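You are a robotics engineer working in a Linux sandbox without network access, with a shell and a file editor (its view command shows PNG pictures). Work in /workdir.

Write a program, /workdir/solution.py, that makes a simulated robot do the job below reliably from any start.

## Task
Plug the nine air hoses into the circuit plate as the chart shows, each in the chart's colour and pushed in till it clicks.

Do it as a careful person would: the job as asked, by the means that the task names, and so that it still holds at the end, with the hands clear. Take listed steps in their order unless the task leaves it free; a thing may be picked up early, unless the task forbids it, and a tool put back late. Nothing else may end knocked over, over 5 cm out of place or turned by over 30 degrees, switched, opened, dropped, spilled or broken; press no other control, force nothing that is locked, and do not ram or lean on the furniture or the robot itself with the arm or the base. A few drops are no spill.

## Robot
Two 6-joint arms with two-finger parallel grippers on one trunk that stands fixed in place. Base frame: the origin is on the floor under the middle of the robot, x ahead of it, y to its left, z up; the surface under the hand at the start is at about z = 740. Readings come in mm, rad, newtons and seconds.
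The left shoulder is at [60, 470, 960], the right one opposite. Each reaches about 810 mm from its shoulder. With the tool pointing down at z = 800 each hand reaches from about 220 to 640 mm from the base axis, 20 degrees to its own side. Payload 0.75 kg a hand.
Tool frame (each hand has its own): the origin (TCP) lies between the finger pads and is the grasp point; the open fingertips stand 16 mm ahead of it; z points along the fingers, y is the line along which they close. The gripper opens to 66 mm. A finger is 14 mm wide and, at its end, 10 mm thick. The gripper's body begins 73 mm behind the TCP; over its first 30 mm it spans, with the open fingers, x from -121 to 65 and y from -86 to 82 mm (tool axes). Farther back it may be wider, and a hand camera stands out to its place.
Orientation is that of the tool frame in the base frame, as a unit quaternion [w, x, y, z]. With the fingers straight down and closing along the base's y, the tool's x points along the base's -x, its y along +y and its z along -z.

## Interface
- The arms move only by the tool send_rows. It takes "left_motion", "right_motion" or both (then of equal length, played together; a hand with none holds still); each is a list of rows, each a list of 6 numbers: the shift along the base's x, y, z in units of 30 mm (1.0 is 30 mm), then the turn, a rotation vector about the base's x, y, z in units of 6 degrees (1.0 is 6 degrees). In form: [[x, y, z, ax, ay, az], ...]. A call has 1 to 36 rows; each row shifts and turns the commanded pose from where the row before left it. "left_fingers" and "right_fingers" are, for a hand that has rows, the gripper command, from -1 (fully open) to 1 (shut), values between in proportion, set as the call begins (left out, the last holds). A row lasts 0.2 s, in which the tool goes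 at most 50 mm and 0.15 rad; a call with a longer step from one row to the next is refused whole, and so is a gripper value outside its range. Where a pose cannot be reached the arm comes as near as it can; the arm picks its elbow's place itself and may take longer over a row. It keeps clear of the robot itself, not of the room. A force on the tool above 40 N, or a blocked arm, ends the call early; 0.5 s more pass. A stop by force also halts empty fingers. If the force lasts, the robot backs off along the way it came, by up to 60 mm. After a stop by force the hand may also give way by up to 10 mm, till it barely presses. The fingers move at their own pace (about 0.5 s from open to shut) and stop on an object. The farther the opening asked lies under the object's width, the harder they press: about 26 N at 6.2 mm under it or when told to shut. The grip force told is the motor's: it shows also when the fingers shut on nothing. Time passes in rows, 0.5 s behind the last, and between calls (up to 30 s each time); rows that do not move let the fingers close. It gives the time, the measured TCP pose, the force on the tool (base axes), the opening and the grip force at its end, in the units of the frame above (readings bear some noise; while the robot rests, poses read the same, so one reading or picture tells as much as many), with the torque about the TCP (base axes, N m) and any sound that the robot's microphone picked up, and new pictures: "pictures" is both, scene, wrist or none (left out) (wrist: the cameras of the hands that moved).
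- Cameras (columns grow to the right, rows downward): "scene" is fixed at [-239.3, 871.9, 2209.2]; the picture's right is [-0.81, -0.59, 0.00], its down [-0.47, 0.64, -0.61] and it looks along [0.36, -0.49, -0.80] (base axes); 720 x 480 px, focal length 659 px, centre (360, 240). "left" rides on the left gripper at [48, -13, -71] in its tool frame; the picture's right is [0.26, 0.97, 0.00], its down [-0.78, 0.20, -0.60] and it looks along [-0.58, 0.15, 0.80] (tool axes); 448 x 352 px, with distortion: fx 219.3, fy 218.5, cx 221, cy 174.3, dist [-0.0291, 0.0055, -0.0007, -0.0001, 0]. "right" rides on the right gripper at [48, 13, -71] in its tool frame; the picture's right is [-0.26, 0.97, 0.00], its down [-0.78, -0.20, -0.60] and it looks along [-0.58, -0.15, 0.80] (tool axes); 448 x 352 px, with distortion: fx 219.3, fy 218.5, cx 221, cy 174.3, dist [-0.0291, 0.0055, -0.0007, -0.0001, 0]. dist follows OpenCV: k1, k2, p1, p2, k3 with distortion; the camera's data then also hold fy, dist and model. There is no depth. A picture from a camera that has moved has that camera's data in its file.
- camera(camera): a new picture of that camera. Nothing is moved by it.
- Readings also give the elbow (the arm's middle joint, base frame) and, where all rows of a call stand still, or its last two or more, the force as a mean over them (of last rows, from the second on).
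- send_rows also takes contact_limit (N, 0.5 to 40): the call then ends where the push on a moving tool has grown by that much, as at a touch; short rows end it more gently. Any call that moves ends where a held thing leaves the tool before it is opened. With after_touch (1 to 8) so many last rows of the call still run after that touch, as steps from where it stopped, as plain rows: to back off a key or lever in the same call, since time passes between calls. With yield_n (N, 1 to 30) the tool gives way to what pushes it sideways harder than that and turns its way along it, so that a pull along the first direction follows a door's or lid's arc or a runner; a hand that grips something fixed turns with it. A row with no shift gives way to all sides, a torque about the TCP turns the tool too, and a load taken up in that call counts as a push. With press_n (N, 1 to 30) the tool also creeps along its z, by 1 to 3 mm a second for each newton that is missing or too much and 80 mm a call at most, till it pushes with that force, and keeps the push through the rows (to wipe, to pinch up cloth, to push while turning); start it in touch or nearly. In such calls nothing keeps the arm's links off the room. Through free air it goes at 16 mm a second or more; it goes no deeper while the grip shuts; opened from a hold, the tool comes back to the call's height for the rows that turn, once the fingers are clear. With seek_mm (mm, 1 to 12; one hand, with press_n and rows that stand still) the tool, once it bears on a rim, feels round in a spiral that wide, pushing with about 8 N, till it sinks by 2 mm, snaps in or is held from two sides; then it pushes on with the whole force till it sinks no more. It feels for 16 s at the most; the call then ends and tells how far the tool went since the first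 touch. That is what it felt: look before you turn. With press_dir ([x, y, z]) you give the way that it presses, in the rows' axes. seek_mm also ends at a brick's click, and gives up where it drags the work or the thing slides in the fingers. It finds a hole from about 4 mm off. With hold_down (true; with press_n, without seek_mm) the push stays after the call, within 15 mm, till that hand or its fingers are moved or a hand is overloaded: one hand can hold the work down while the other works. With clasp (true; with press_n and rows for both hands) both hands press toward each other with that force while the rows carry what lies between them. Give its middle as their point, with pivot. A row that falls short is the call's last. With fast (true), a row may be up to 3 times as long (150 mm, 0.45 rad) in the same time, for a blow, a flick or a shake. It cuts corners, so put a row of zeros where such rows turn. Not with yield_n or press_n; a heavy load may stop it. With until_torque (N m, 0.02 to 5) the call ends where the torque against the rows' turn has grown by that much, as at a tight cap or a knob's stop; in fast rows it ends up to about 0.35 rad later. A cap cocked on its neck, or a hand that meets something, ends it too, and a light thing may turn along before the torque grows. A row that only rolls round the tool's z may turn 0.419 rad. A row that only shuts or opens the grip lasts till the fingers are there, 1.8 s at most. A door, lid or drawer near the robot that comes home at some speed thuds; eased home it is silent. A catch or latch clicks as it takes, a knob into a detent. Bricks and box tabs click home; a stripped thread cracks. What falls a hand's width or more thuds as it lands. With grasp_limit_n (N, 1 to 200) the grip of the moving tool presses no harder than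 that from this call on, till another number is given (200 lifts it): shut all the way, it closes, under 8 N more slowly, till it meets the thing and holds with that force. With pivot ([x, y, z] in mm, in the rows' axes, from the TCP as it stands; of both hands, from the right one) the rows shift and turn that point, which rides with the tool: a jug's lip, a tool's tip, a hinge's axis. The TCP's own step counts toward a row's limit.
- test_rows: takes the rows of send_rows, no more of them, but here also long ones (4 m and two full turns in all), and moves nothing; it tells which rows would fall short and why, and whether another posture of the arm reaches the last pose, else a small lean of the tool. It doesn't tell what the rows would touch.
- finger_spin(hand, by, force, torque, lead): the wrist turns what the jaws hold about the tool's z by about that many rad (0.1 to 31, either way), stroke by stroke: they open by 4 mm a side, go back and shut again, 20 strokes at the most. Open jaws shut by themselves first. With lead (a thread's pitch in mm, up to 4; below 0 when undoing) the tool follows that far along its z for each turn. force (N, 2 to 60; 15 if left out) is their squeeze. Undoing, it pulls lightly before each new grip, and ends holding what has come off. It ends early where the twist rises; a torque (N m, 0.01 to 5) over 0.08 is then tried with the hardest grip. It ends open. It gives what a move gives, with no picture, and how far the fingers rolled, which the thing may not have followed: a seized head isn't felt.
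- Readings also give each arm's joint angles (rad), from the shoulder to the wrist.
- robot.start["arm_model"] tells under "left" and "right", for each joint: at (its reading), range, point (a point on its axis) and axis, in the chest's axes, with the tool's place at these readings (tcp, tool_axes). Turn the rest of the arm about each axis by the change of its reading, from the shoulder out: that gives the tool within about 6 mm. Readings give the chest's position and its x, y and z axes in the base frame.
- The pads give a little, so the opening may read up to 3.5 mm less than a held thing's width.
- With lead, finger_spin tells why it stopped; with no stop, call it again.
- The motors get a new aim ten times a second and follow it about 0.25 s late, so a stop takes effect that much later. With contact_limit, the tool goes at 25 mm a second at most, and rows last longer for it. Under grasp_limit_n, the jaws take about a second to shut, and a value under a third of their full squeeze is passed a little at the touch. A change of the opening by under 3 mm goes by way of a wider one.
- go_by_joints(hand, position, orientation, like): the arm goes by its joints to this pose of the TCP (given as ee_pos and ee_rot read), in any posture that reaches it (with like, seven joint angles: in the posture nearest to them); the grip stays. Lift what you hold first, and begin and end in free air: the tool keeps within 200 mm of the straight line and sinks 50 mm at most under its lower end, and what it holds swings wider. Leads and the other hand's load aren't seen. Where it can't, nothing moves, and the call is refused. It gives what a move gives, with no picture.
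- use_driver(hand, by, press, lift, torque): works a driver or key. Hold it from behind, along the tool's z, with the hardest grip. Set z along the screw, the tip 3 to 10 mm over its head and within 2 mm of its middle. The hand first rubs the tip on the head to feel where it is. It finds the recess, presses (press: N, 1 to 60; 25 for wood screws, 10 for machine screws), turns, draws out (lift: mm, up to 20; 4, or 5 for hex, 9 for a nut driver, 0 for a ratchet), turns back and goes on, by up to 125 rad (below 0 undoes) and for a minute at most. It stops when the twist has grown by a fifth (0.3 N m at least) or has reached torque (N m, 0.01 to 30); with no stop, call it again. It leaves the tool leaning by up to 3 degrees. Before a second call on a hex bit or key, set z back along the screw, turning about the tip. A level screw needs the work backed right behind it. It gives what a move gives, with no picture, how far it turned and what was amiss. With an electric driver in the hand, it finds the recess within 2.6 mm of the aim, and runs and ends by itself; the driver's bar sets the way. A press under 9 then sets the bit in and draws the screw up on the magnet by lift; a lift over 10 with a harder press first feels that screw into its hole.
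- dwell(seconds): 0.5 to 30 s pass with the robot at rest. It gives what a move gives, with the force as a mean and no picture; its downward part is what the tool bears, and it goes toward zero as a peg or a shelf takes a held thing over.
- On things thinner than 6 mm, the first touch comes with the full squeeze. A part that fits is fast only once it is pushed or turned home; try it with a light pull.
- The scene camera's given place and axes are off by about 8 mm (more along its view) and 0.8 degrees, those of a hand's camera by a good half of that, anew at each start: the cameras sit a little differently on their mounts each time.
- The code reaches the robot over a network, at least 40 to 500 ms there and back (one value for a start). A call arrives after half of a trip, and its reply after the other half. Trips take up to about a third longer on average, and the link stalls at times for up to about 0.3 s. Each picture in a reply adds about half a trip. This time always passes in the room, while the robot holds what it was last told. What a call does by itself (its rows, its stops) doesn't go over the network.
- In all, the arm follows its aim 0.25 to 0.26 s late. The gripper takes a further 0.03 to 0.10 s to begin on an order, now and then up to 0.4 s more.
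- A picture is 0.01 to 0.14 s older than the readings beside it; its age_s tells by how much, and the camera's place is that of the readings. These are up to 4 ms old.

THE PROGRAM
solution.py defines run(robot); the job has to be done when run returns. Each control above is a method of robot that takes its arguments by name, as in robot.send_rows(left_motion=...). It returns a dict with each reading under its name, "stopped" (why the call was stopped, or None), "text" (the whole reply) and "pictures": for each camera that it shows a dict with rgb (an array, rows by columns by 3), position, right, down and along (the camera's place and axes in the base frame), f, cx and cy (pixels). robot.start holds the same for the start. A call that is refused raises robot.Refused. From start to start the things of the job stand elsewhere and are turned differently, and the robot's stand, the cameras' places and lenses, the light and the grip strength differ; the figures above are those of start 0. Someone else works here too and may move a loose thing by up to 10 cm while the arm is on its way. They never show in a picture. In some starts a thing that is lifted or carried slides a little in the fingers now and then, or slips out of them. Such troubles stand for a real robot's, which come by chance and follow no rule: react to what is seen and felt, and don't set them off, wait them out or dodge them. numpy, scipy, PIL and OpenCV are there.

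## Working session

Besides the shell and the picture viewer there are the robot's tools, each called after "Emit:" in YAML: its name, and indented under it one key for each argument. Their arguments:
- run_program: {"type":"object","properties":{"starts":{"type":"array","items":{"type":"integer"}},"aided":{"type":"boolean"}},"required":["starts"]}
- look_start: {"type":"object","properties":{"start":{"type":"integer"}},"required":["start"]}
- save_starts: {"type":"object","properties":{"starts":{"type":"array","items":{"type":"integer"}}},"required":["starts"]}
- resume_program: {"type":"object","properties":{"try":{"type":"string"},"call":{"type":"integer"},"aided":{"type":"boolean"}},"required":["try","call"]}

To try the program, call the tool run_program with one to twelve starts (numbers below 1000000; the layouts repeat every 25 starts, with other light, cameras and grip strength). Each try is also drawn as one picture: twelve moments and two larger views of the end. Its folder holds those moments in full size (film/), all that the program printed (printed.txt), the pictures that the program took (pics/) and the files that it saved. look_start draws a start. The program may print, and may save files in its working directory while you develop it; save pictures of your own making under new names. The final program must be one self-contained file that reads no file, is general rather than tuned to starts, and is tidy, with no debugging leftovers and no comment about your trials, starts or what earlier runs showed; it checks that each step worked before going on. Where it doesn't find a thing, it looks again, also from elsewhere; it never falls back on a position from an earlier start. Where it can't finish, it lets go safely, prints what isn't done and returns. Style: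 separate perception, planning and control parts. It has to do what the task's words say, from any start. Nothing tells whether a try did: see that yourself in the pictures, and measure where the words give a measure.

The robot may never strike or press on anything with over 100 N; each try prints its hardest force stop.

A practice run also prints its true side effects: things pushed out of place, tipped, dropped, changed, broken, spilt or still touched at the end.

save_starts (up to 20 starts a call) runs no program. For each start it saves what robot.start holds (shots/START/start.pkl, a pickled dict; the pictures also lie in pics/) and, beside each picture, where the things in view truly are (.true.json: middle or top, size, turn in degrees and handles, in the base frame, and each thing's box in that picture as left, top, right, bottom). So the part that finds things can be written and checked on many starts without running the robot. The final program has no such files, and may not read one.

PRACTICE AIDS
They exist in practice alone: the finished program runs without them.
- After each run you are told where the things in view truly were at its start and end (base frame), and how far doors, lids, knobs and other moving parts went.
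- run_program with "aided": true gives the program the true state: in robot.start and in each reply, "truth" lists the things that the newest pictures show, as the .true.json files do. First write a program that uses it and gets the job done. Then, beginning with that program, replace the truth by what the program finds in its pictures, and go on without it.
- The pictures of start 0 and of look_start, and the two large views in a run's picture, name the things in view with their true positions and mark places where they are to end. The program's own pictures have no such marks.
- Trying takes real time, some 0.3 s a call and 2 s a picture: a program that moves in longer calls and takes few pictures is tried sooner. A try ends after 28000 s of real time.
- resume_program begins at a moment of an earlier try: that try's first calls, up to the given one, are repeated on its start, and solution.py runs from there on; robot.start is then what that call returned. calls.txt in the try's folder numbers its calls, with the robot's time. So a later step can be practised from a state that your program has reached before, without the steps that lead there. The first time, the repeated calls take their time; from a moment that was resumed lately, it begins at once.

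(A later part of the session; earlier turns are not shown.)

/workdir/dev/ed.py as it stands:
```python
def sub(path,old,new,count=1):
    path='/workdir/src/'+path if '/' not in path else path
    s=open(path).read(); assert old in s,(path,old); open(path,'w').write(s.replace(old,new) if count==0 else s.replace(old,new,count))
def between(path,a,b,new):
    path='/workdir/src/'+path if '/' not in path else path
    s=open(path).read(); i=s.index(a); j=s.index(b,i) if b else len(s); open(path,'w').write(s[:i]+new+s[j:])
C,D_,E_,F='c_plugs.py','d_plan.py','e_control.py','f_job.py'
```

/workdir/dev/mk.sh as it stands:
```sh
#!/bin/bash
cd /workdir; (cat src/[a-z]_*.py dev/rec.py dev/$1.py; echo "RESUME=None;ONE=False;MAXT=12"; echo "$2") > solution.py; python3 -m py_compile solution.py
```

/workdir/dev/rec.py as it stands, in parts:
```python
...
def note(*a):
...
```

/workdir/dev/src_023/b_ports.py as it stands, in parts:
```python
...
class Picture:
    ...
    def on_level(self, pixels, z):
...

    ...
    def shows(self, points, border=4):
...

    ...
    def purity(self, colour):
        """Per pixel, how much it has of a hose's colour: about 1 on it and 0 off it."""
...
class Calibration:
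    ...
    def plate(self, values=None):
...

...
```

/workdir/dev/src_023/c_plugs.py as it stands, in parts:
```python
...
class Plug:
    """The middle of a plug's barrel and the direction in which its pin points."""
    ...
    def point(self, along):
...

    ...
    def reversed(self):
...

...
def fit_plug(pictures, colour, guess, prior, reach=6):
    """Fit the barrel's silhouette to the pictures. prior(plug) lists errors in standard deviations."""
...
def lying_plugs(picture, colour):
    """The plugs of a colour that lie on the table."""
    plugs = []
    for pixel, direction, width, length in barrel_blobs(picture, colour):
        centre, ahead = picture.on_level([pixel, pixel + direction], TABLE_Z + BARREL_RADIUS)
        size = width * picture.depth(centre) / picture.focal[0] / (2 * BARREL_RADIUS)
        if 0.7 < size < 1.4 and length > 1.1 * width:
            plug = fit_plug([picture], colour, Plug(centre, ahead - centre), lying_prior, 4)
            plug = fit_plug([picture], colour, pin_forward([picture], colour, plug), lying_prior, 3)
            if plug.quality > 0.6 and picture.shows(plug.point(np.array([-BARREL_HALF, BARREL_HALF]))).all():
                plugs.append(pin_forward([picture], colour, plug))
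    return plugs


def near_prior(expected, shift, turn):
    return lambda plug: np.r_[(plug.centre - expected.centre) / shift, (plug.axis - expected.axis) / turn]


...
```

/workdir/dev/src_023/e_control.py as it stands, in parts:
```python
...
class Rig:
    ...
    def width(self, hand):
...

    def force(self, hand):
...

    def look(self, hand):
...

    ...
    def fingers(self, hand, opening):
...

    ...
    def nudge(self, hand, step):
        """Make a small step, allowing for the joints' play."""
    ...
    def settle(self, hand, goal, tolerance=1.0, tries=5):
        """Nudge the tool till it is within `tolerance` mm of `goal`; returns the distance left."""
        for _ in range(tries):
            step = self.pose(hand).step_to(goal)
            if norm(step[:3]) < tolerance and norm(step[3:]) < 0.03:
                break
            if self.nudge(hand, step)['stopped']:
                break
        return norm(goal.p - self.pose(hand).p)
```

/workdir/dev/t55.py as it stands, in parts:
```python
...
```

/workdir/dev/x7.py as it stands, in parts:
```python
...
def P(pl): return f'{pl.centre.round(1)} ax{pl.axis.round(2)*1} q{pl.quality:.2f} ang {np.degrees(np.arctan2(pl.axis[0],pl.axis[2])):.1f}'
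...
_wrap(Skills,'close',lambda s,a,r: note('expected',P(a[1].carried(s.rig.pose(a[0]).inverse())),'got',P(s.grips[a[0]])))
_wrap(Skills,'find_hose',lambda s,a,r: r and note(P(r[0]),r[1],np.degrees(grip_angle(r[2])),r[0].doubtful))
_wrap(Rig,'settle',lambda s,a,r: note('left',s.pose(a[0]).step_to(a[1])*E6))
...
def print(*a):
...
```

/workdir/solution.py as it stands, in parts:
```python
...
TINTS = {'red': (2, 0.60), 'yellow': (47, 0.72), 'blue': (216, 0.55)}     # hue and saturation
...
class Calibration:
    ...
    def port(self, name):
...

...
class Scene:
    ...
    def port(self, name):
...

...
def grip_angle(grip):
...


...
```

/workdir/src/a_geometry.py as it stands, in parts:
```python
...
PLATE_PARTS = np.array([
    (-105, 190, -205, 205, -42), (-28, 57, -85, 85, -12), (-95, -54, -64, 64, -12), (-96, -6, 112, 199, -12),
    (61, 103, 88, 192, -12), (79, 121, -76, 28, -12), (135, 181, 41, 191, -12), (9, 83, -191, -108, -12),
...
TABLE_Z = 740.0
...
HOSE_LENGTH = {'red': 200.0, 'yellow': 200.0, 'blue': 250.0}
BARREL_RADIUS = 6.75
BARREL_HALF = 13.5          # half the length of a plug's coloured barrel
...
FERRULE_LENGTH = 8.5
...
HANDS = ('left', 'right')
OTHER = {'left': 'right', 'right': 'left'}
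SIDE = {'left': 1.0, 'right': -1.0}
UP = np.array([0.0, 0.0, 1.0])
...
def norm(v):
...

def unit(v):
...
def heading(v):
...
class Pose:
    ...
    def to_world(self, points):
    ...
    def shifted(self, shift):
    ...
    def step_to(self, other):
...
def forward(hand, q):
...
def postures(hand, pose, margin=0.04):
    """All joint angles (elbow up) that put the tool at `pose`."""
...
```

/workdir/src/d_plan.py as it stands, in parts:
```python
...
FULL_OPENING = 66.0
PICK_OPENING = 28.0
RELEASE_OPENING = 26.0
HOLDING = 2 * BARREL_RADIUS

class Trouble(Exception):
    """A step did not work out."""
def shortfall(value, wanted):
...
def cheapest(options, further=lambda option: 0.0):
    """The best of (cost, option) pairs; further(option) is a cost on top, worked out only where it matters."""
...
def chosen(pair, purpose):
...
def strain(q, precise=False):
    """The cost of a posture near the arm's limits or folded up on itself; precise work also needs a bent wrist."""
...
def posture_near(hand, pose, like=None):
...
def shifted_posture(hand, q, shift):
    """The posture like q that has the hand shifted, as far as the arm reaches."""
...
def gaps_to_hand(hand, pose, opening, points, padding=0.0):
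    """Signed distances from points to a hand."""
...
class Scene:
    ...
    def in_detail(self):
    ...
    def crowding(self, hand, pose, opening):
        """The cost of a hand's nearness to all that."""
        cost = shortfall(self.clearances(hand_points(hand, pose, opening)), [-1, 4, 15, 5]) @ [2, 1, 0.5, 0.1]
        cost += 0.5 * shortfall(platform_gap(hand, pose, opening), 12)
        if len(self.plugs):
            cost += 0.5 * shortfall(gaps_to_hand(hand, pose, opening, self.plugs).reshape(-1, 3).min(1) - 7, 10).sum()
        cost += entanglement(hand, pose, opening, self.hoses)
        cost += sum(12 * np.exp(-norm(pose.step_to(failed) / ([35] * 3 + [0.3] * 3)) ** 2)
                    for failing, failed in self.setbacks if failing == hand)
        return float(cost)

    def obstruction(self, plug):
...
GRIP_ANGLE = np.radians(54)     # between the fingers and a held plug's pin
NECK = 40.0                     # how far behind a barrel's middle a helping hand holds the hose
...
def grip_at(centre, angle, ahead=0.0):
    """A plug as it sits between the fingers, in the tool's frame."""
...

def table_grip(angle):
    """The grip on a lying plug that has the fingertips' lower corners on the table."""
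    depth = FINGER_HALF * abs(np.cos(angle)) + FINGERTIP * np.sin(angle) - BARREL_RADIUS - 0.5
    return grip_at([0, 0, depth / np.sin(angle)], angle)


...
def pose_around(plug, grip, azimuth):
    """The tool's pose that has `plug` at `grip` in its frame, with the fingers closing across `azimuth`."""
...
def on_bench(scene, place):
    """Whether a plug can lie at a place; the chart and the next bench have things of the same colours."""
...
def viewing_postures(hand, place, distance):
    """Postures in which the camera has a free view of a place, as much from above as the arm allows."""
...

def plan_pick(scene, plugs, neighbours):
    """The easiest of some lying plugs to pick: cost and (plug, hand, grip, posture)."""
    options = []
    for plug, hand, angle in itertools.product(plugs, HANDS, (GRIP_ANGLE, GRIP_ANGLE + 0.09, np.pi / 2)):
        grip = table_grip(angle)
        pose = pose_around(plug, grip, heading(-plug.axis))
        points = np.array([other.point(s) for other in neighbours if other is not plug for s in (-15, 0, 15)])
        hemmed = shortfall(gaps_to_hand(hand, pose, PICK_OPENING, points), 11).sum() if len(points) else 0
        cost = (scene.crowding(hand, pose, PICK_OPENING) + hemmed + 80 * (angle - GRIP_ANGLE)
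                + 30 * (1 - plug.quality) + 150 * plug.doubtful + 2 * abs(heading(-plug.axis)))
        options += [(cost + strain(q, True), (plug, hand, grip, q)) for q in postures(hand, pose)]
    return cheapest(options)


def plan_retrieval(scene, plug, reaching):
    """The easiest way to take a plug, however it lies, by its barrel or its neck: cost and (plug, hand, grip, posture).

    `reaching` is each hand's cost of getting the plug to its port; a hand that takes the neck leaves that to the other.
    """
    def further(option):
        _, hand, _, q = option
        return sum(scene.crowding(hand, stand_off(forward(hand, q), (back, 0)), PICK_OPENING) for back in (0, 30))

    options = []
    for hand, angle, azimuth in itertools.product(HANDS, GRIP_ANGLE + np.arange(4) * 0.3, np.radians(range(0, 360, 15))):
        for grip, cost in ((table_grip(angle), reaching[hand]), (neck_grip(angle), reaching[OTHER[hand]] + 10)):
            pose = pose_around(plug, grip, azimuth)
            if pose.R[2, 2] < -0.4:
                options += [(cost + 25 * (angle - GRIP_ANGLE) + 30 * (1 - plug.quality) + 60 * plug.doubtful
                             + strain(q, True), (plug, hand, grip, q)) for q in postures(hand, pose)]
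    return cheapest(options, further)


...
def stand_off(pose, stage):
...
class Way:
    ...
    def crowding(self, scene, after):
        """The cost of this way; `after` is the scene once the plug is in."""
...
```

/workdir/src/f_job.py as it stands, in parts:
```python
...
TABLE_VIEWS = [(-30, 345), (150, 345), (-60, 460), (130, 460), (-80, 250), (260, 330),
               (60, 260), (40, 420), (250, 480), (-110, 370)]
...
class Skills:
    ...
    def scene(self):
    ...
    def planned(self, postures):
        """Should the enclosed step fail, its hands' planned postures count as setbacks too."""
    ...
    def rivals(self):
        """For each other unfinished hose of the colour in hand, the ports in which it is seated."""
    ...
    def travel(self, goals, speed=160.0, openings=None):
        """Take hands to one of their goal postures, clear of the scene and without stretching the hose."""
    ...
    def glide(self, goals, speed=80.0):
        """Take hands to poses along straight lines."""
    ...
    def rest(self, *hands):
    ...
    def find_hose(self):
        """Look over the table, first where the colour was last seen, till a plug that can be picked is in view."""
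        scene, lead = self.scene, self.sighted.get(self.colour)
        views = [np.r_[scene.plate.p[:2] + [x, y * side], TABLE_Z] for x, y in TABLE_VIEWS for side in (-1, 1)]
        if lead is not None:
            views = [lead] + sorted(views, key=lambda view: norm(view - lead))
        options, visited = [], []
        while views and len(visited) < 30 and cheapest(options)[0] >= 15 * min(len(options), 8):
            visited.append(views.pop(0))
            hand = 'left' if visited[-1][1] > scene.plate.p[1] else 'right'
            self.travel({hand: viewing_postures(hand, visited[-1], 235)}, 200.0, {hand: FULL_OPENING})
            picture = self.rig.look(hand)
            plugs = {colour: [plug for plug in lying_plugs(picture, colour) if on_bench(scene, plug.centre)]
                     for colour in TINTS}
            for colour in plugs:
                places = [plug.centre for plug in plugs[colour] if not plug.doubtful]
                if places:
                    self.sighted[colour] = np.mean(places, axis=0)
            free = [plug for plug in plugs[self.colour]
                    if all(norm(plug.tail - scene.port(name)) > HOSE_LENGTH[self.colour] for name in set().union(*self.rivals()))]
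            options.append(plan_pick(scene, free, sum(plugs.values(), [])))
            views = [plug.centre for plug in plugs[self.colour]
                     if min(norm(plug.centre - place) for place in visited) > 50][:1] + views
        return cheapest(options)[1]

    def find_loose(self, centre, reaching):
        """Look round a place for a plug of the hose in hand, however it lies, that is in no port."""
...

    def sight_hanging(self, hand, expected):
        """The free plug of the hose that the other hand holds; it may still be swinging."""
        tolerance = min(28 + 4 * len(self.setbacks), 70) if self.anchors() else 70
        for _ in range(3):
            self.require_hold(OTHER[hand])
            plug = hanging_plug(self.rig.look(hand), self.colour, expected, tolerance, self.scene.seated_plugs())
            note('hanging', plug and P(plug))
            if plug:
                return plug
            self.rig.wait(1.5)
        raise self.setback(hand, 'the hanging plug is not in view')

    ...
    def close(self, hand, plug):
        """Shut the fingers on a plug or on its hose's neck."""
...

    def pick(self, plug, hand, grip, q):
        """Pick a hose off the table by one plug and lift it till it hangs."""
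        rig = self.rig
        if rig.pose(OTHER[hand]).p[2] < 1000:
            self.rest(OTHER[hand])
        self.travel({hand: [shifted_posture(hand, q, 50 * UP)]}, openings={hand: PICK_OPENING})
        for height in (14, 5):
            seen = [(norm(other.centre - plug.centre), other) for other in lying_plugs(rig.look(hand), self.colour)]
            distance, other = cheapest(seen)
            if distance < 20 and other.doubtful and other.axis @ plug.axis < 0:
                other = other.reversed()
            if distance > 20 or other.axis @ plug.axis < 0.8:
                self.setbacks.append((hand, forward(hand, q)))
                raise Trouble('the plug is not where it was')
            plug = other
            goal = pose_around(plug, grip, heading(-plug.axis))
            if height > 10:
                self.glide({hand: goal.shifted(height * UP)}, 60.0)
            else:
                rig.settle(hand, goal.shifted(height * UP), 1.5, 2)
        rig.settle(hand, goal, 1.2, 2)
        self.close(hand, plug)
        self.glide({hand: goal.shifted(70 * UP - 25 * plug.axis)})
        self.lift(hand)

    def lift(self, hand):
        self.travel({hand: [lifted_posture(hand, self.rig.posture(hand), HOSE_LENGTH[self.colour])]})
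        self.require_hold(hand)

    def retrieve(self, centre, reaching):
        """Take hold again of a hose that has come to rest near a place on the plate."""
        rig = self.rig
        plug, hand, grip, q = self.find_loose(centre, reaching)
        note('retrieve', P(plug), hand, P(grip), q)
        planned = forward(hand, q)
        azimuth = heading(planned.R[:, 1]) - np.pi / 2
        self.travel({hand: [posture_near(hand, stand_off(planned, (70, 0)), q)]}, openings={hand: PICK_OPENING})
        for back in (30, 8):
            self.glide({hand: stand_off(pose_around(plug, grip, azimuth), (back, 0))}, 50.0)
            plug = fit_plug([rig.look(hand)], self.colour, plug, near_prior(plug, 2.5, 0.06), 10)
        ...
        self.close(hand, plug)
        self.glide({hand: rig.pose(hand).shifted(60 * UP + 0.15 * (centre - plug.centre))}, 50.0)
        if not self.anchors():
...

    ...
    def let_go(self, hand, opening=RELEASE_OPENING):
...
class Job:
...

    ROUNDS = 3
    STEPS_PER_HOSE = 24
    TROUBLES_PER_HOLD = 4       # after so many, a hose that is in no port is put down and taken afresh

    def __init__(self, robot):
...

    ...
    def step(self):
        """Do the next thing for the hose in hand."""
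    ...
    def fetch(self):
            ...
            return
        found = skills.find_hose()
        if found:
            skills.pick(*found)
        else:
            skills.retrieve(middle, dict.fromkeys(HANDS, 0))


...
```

View /workdir/v/m.png

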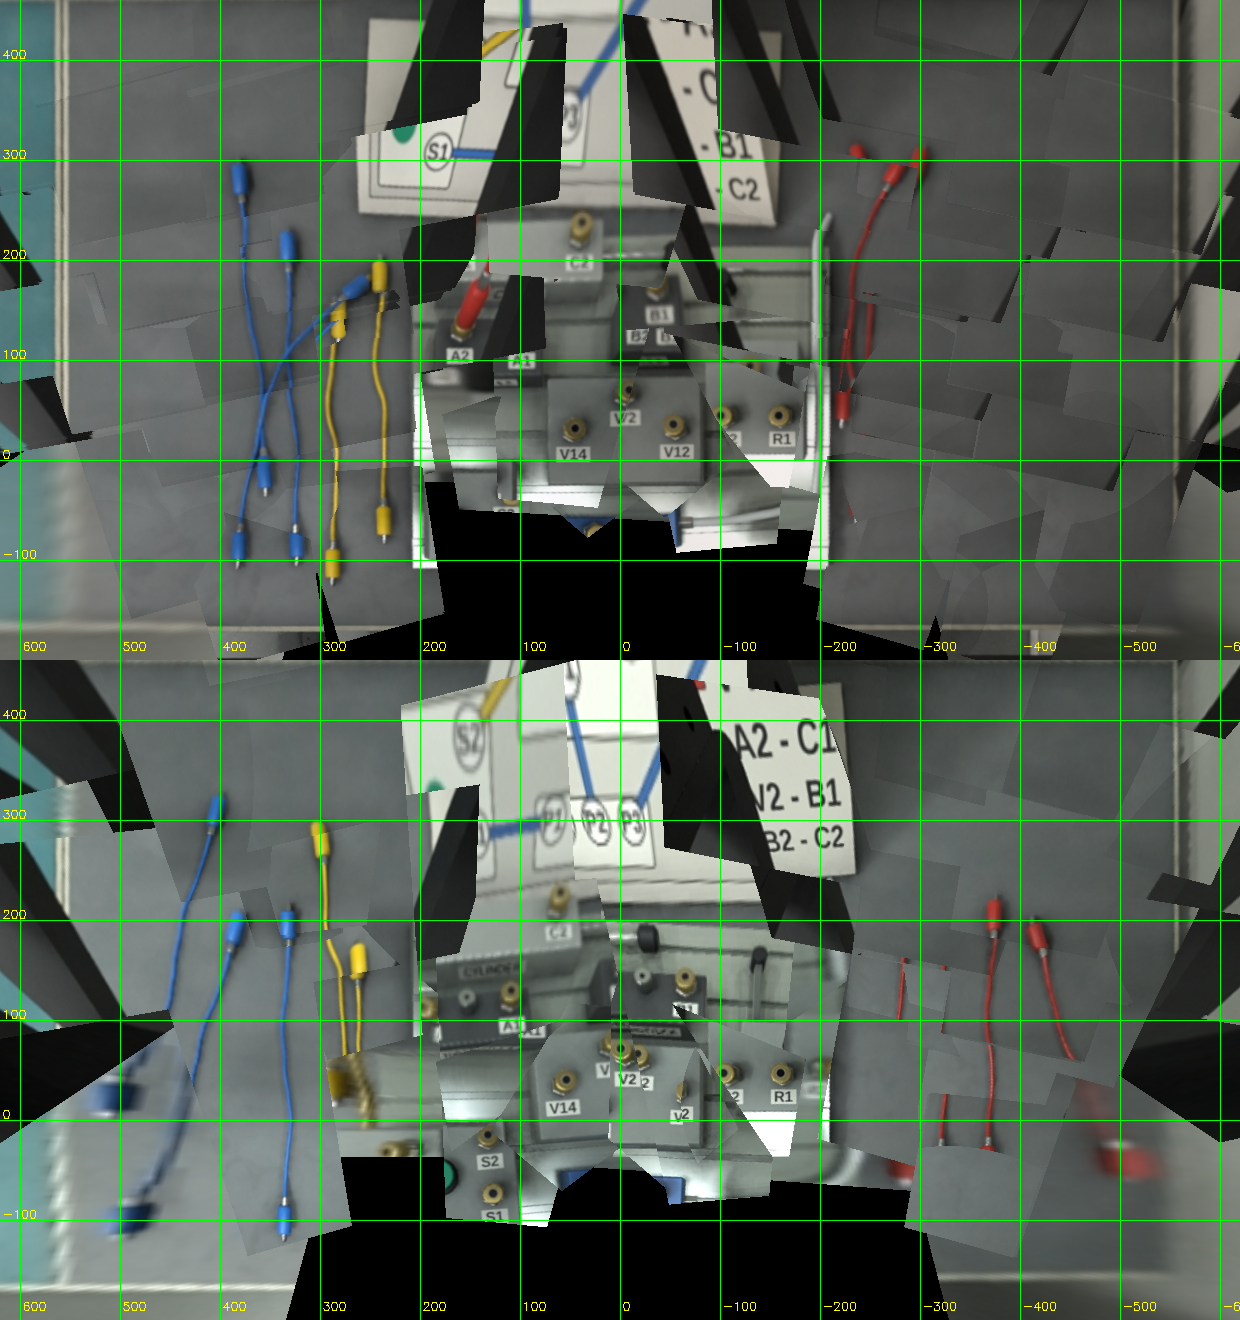

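```bash
cd /workdir && export OMP_NUM_THREADS=1 OPENBLAS_NUM_THREADS=1 && cat > /tmp/e6.py <<'EOF'
exec(open('dev/ed.py').read())
sub(D_,'''def table_grip(angle):
    """The grip on a lying plug that has the fingertips' lower corners on the table."""''','''def table_grip(angle, ahead=0.0):
    """The grip on a lying plug, or behind it, that has the fingertips' lower corners on the table."""''')
sub(D_,"return grip_at([0, 0, depth / np.sin(angle)], angle)","return grip_at([0, 0, depth / np.sin(angle)], angle, ahead)")
between(D_,"def plan_pick(","def plan_retrieval(",'''def plan_pick(scene, plugs, neighbours):
    """The easiest of some lying plugs to pick, if need be by the neck: cost and (plug, hand, grip, posture)."""
    grips = [(0, table_grip(GRIP_ANGLE)), (7, table_grip(GRIP_ANGLE + 0.09)), (50, table_grip(np.pi / 2))]
    grips += [(60 + 20 * abs(turn), table_grip(GRIP_ANGLE + turn, NECK)) for turn in (-0.2, 0, 0.25)]
    options = []
    for plug, hand, (cost, grip) in itertools.product(plugs, HANDS, grips):
        pose = pose_around(Plug(plug.centre, plug.axis * [1, 1, 0]), grip, heading(-plug.axis))
        points = np.array([other.point(s) for other in neighbours if other is not plug for s in (-15, 0, 15)])
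        hemmed = shortfall(gaps_to_hand(hand, pose, PICK_OPENING, points), 11).sum() if len(points) else 0
        cost += (scene.crowding(hand, pose, PICK_OPENING) + hemmed
                 + 30 * (1 - plug.quality) + 150 * plug.doubtful + 2 * abs(heading(-plug.axis)))
        options += [(cost + strain(q, True) + 300 * shortfall(q[2], 0.9), (plug, hand, grip, q)) for q in postures(hand, pose)]
    return cheapest(options)


''')
sub(D_,'''        cost += sum(12 * np.exp(-norm(pose.step_to(failed) / ([35] * 3 + [0.3] * 3)) ** 2)
                    for failing, failed in self.setbacks if failing == hand)
        return float(cost)
''','''        failures = sum(np.exp(-norm(pose.step_to(failed) / ([35] * 3 + [0.3] * 3)) ** 2)
                       for failing, failed in self.setbacks if failing == hand)
        return float(cost + 6 * failures * (1 + failures))
''')
sub(F,'''            views = [plug.centre for plug in plugs[self.colour]
                     if min(norm(plug.centre - place) for place in visited) > 50][:1] + views
''','''            ends = [plug.point(along) for along in (0, -HOSE_LENGTH[self.colour] - 40) for plug in plugs[self.colour]]
            views = [np.r_[end[:2], TABLE_Z] for end in ends
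                     if on_bench(scene, end) and min(norm((end - place)[:2]) for place in visited + views[:1]) > 50][:2] + views
''')
between(F,"    def pick(self","    def lift(",'''    def pick(self, plug, hand, grip, q):
        """Pick a hose off the table by one end and lift it till it hangs."""
        rig = self.rig
        if rig.pose(OTHER[hand]).p[2] < 1000:
            self.rest(OTHER[hand])
        with self.planned({hand: q}):
            self.travel({hand: [shifted_posture(hand, q, 50 * UP)]}, openings={hand: PICK_OPENING})
            for height in (14, 5):
                plug = self.sight_lying(hand, plug)
                goal = pose_around(plug, grip, heading(-plug.axis))
                if not postures(hand, goal):
                    raise Trouble('the plug lies out of reach')
                if height > 10:
                    self.glide({hand: goal.shifted(height * UP)}, 60.0)
                else:
                    rig.settle(hand, goal.shifted(height * UP), 1.5, 2)
                if rig.force(hand)[2] > 12 and rig.pose(hand).p[2] > goal.p[2] + height + 3:
                    raise Trouble('something is in the way of the fingers')
            rig.settle(hand, goal, 1.2, 2)
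            self.close(hand, plug)
        self.glide({hand: goal.shifted(70 * UP - 25 * plug.axis)})
        self.lift(hand)

''')
sub(F,'''    def sight_hanging(self''','''    def sight_lying(self, hand, expected):
        """A closer look at a plug that has been seen on the table."""
        plugs = lying_plugs(self.rig.look(hand), self.colour)
        distance, plug = cheapest([(norm(plug.centre - expected.centre), plug) for plug in plugs])
        if distance < 20 and plug.doubtful and plug.axis @ expected.axis < 0:
            plug = plug.reversed()
        if distance > 20 or plug.axis @ expected.axis < 0.8:
            raise Trouble('the plug is not where it was')
        return plug

    def sight_hanging(self''')
between(F,"        planned = forward(hand, q)\n        azimuth","        self.glide({hand: rig.pose(hand).shifted(60 * UP",'''        azimuth = heading(forward(hand, q).R[:, 1]) - np.pi / 2
        with self.planned({hand: q}):
            self.travel({hand: [posture_near(hand, stand_off(forward(hand, q), (70, 0)), q)]}, openings={hand: PICK_OPENING})
            for back in (30, 8):
                self.glide({hand: stand_off(pose_around(plug, grip, azimuth), (back, 0))}, 50.0)
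                plug = fit_plug([rig.look(hand)], self.colour, plug, near_prior(plug, 2.5, 0.06), 10)
                note('refit', P(plug))
                if plug.quality < 0.3:
                    raise Trouble('the plug is not where it was')
            rig.settle(hand, pose_around(plug, grip, azimuth), 1.5, 3)
            self.close(hand, plug)
''')
sub(E_,'''            if self.nudge(hand, step)['stopped']:
                break
''','''            if self.nudge(hand, step)['stopped'] or -self.force(hand) @ unit(step[:3]) > 22:
                break
''')
EOF
python3 /tmp/e6.py;  python3 dev/t55.py 025_start77 253 red 257 259 | grep -v "^   "; dev/mk.sh x7 "RESUME='025_start77/cp_253.pkl';MAXT=4"
```

```text
[354.68 -67.27 792.85] 0.054421884745703655
257 [ 409.96 -288.73  746.69] [-1.    0.01  0.  ] 1.0 False [  55.07 -221.51  -46.16] 361
257 [ 645.7  -344.37  747.07] [ 0.89 -0.44 -0.11] 0.94 False [ 290.76 -277.37  -45.78] 755
259 [ 642.35 -341.66  747.65] [ 0.88 -0.47  0.03] 1.0 False [ 287.41 -274.66  -45.2 ] 771
```

Emit:
resume_program:
  try: "025_start77"
  call: 253

```text
start 77: the program ran to its end; ended at 1797 s after 694 calls; force stops 0; side effects: none; picture: runs/026_start77/film.png
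truly, at the start (base frame, mm): air hose middle [492.0, 298.0, 743.0]; hose plug middle [347.0, 286.0, 747.0], turned -86.0 degrees; hose plug middle [637.0, 310.0, 747.0], turned -85.0 degrees; air hose middle [412.0, 274.0, 750.0]; hose plug middle [275.0, 311.0, 747.0], turned -94.0 degrees; hose plug middle [528.0, 194.0, 750.0], turned -135.0 degrees; air hose middle [423.0, 258.0, 743.0]; hose plug middle [278.0, 256.0, 747.0], turned -89.0 degrees; hose plug middle [568.0, 260.0, 747.0], turned -89.0 degrees; air hose middle [380.0, 217.0, 743.0]; hose plug middle [259.0, 216.0, 747.0], turned -90.0 degrees; hose plug middle [500.0, 215.0, 747.0], turned -90.0 degrees; air hose middle [420.0, 170.0, 743.0]; hose plug middle [300.0, 167.0, 747.0], turned -88.0 degrees; hose plug middle [540.0, 171.0, 747.0], turned -90.0 degrees; air hose middle [533.0, -331.0, 748.0]
truly, at the end (base frame, mm): air hose middle [299.0, -92.0, 839.0]; hose plug middle [360.0, -70.0, 806.0], turned 83.0 degrees; air hose middle [307.0, 21.0, 879.0]; hose plug middle [293.0, 64.0, 806.0], turned 120.0 degrees; air hose middle [328.0, -184.0, 858.0]; hose plug middle [400.0, -242.0, 806.0], turned 10.0 degrees; air hose middle [394.0, -171.0, 871.0]; hose plug middle [398.0, -198.0, 806.0], turned -36.0 degrees; hose plug middle [374.0, -134.0, 805.0], turned 34.0 degrees; air hose middle [344.0, 8.0, 862.0]; hose plug middle [337.0, 62.0, 805.0], turned -102.0 degrees; hose plug middle [375.0, -6.0, 805.0], turned 25.0 degrees; air hose middle [533.0, -308.0, 745.0]; hose plug middle [644.0, -351.0, 747.0], turned -115.0 degrees; air hose middle [444.0, -11.0, 861.0]; hose plug middle [402.0, -47.0, 806.0], turned -109.0 degrees
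313 Setback: the plug has shifted in the fingers
517 Setback: something is in the way of the fingers
580 Setback: the plug is not where it was
639 Setback: the plug is not where it was
694 Setback: the plug is not where it was
```

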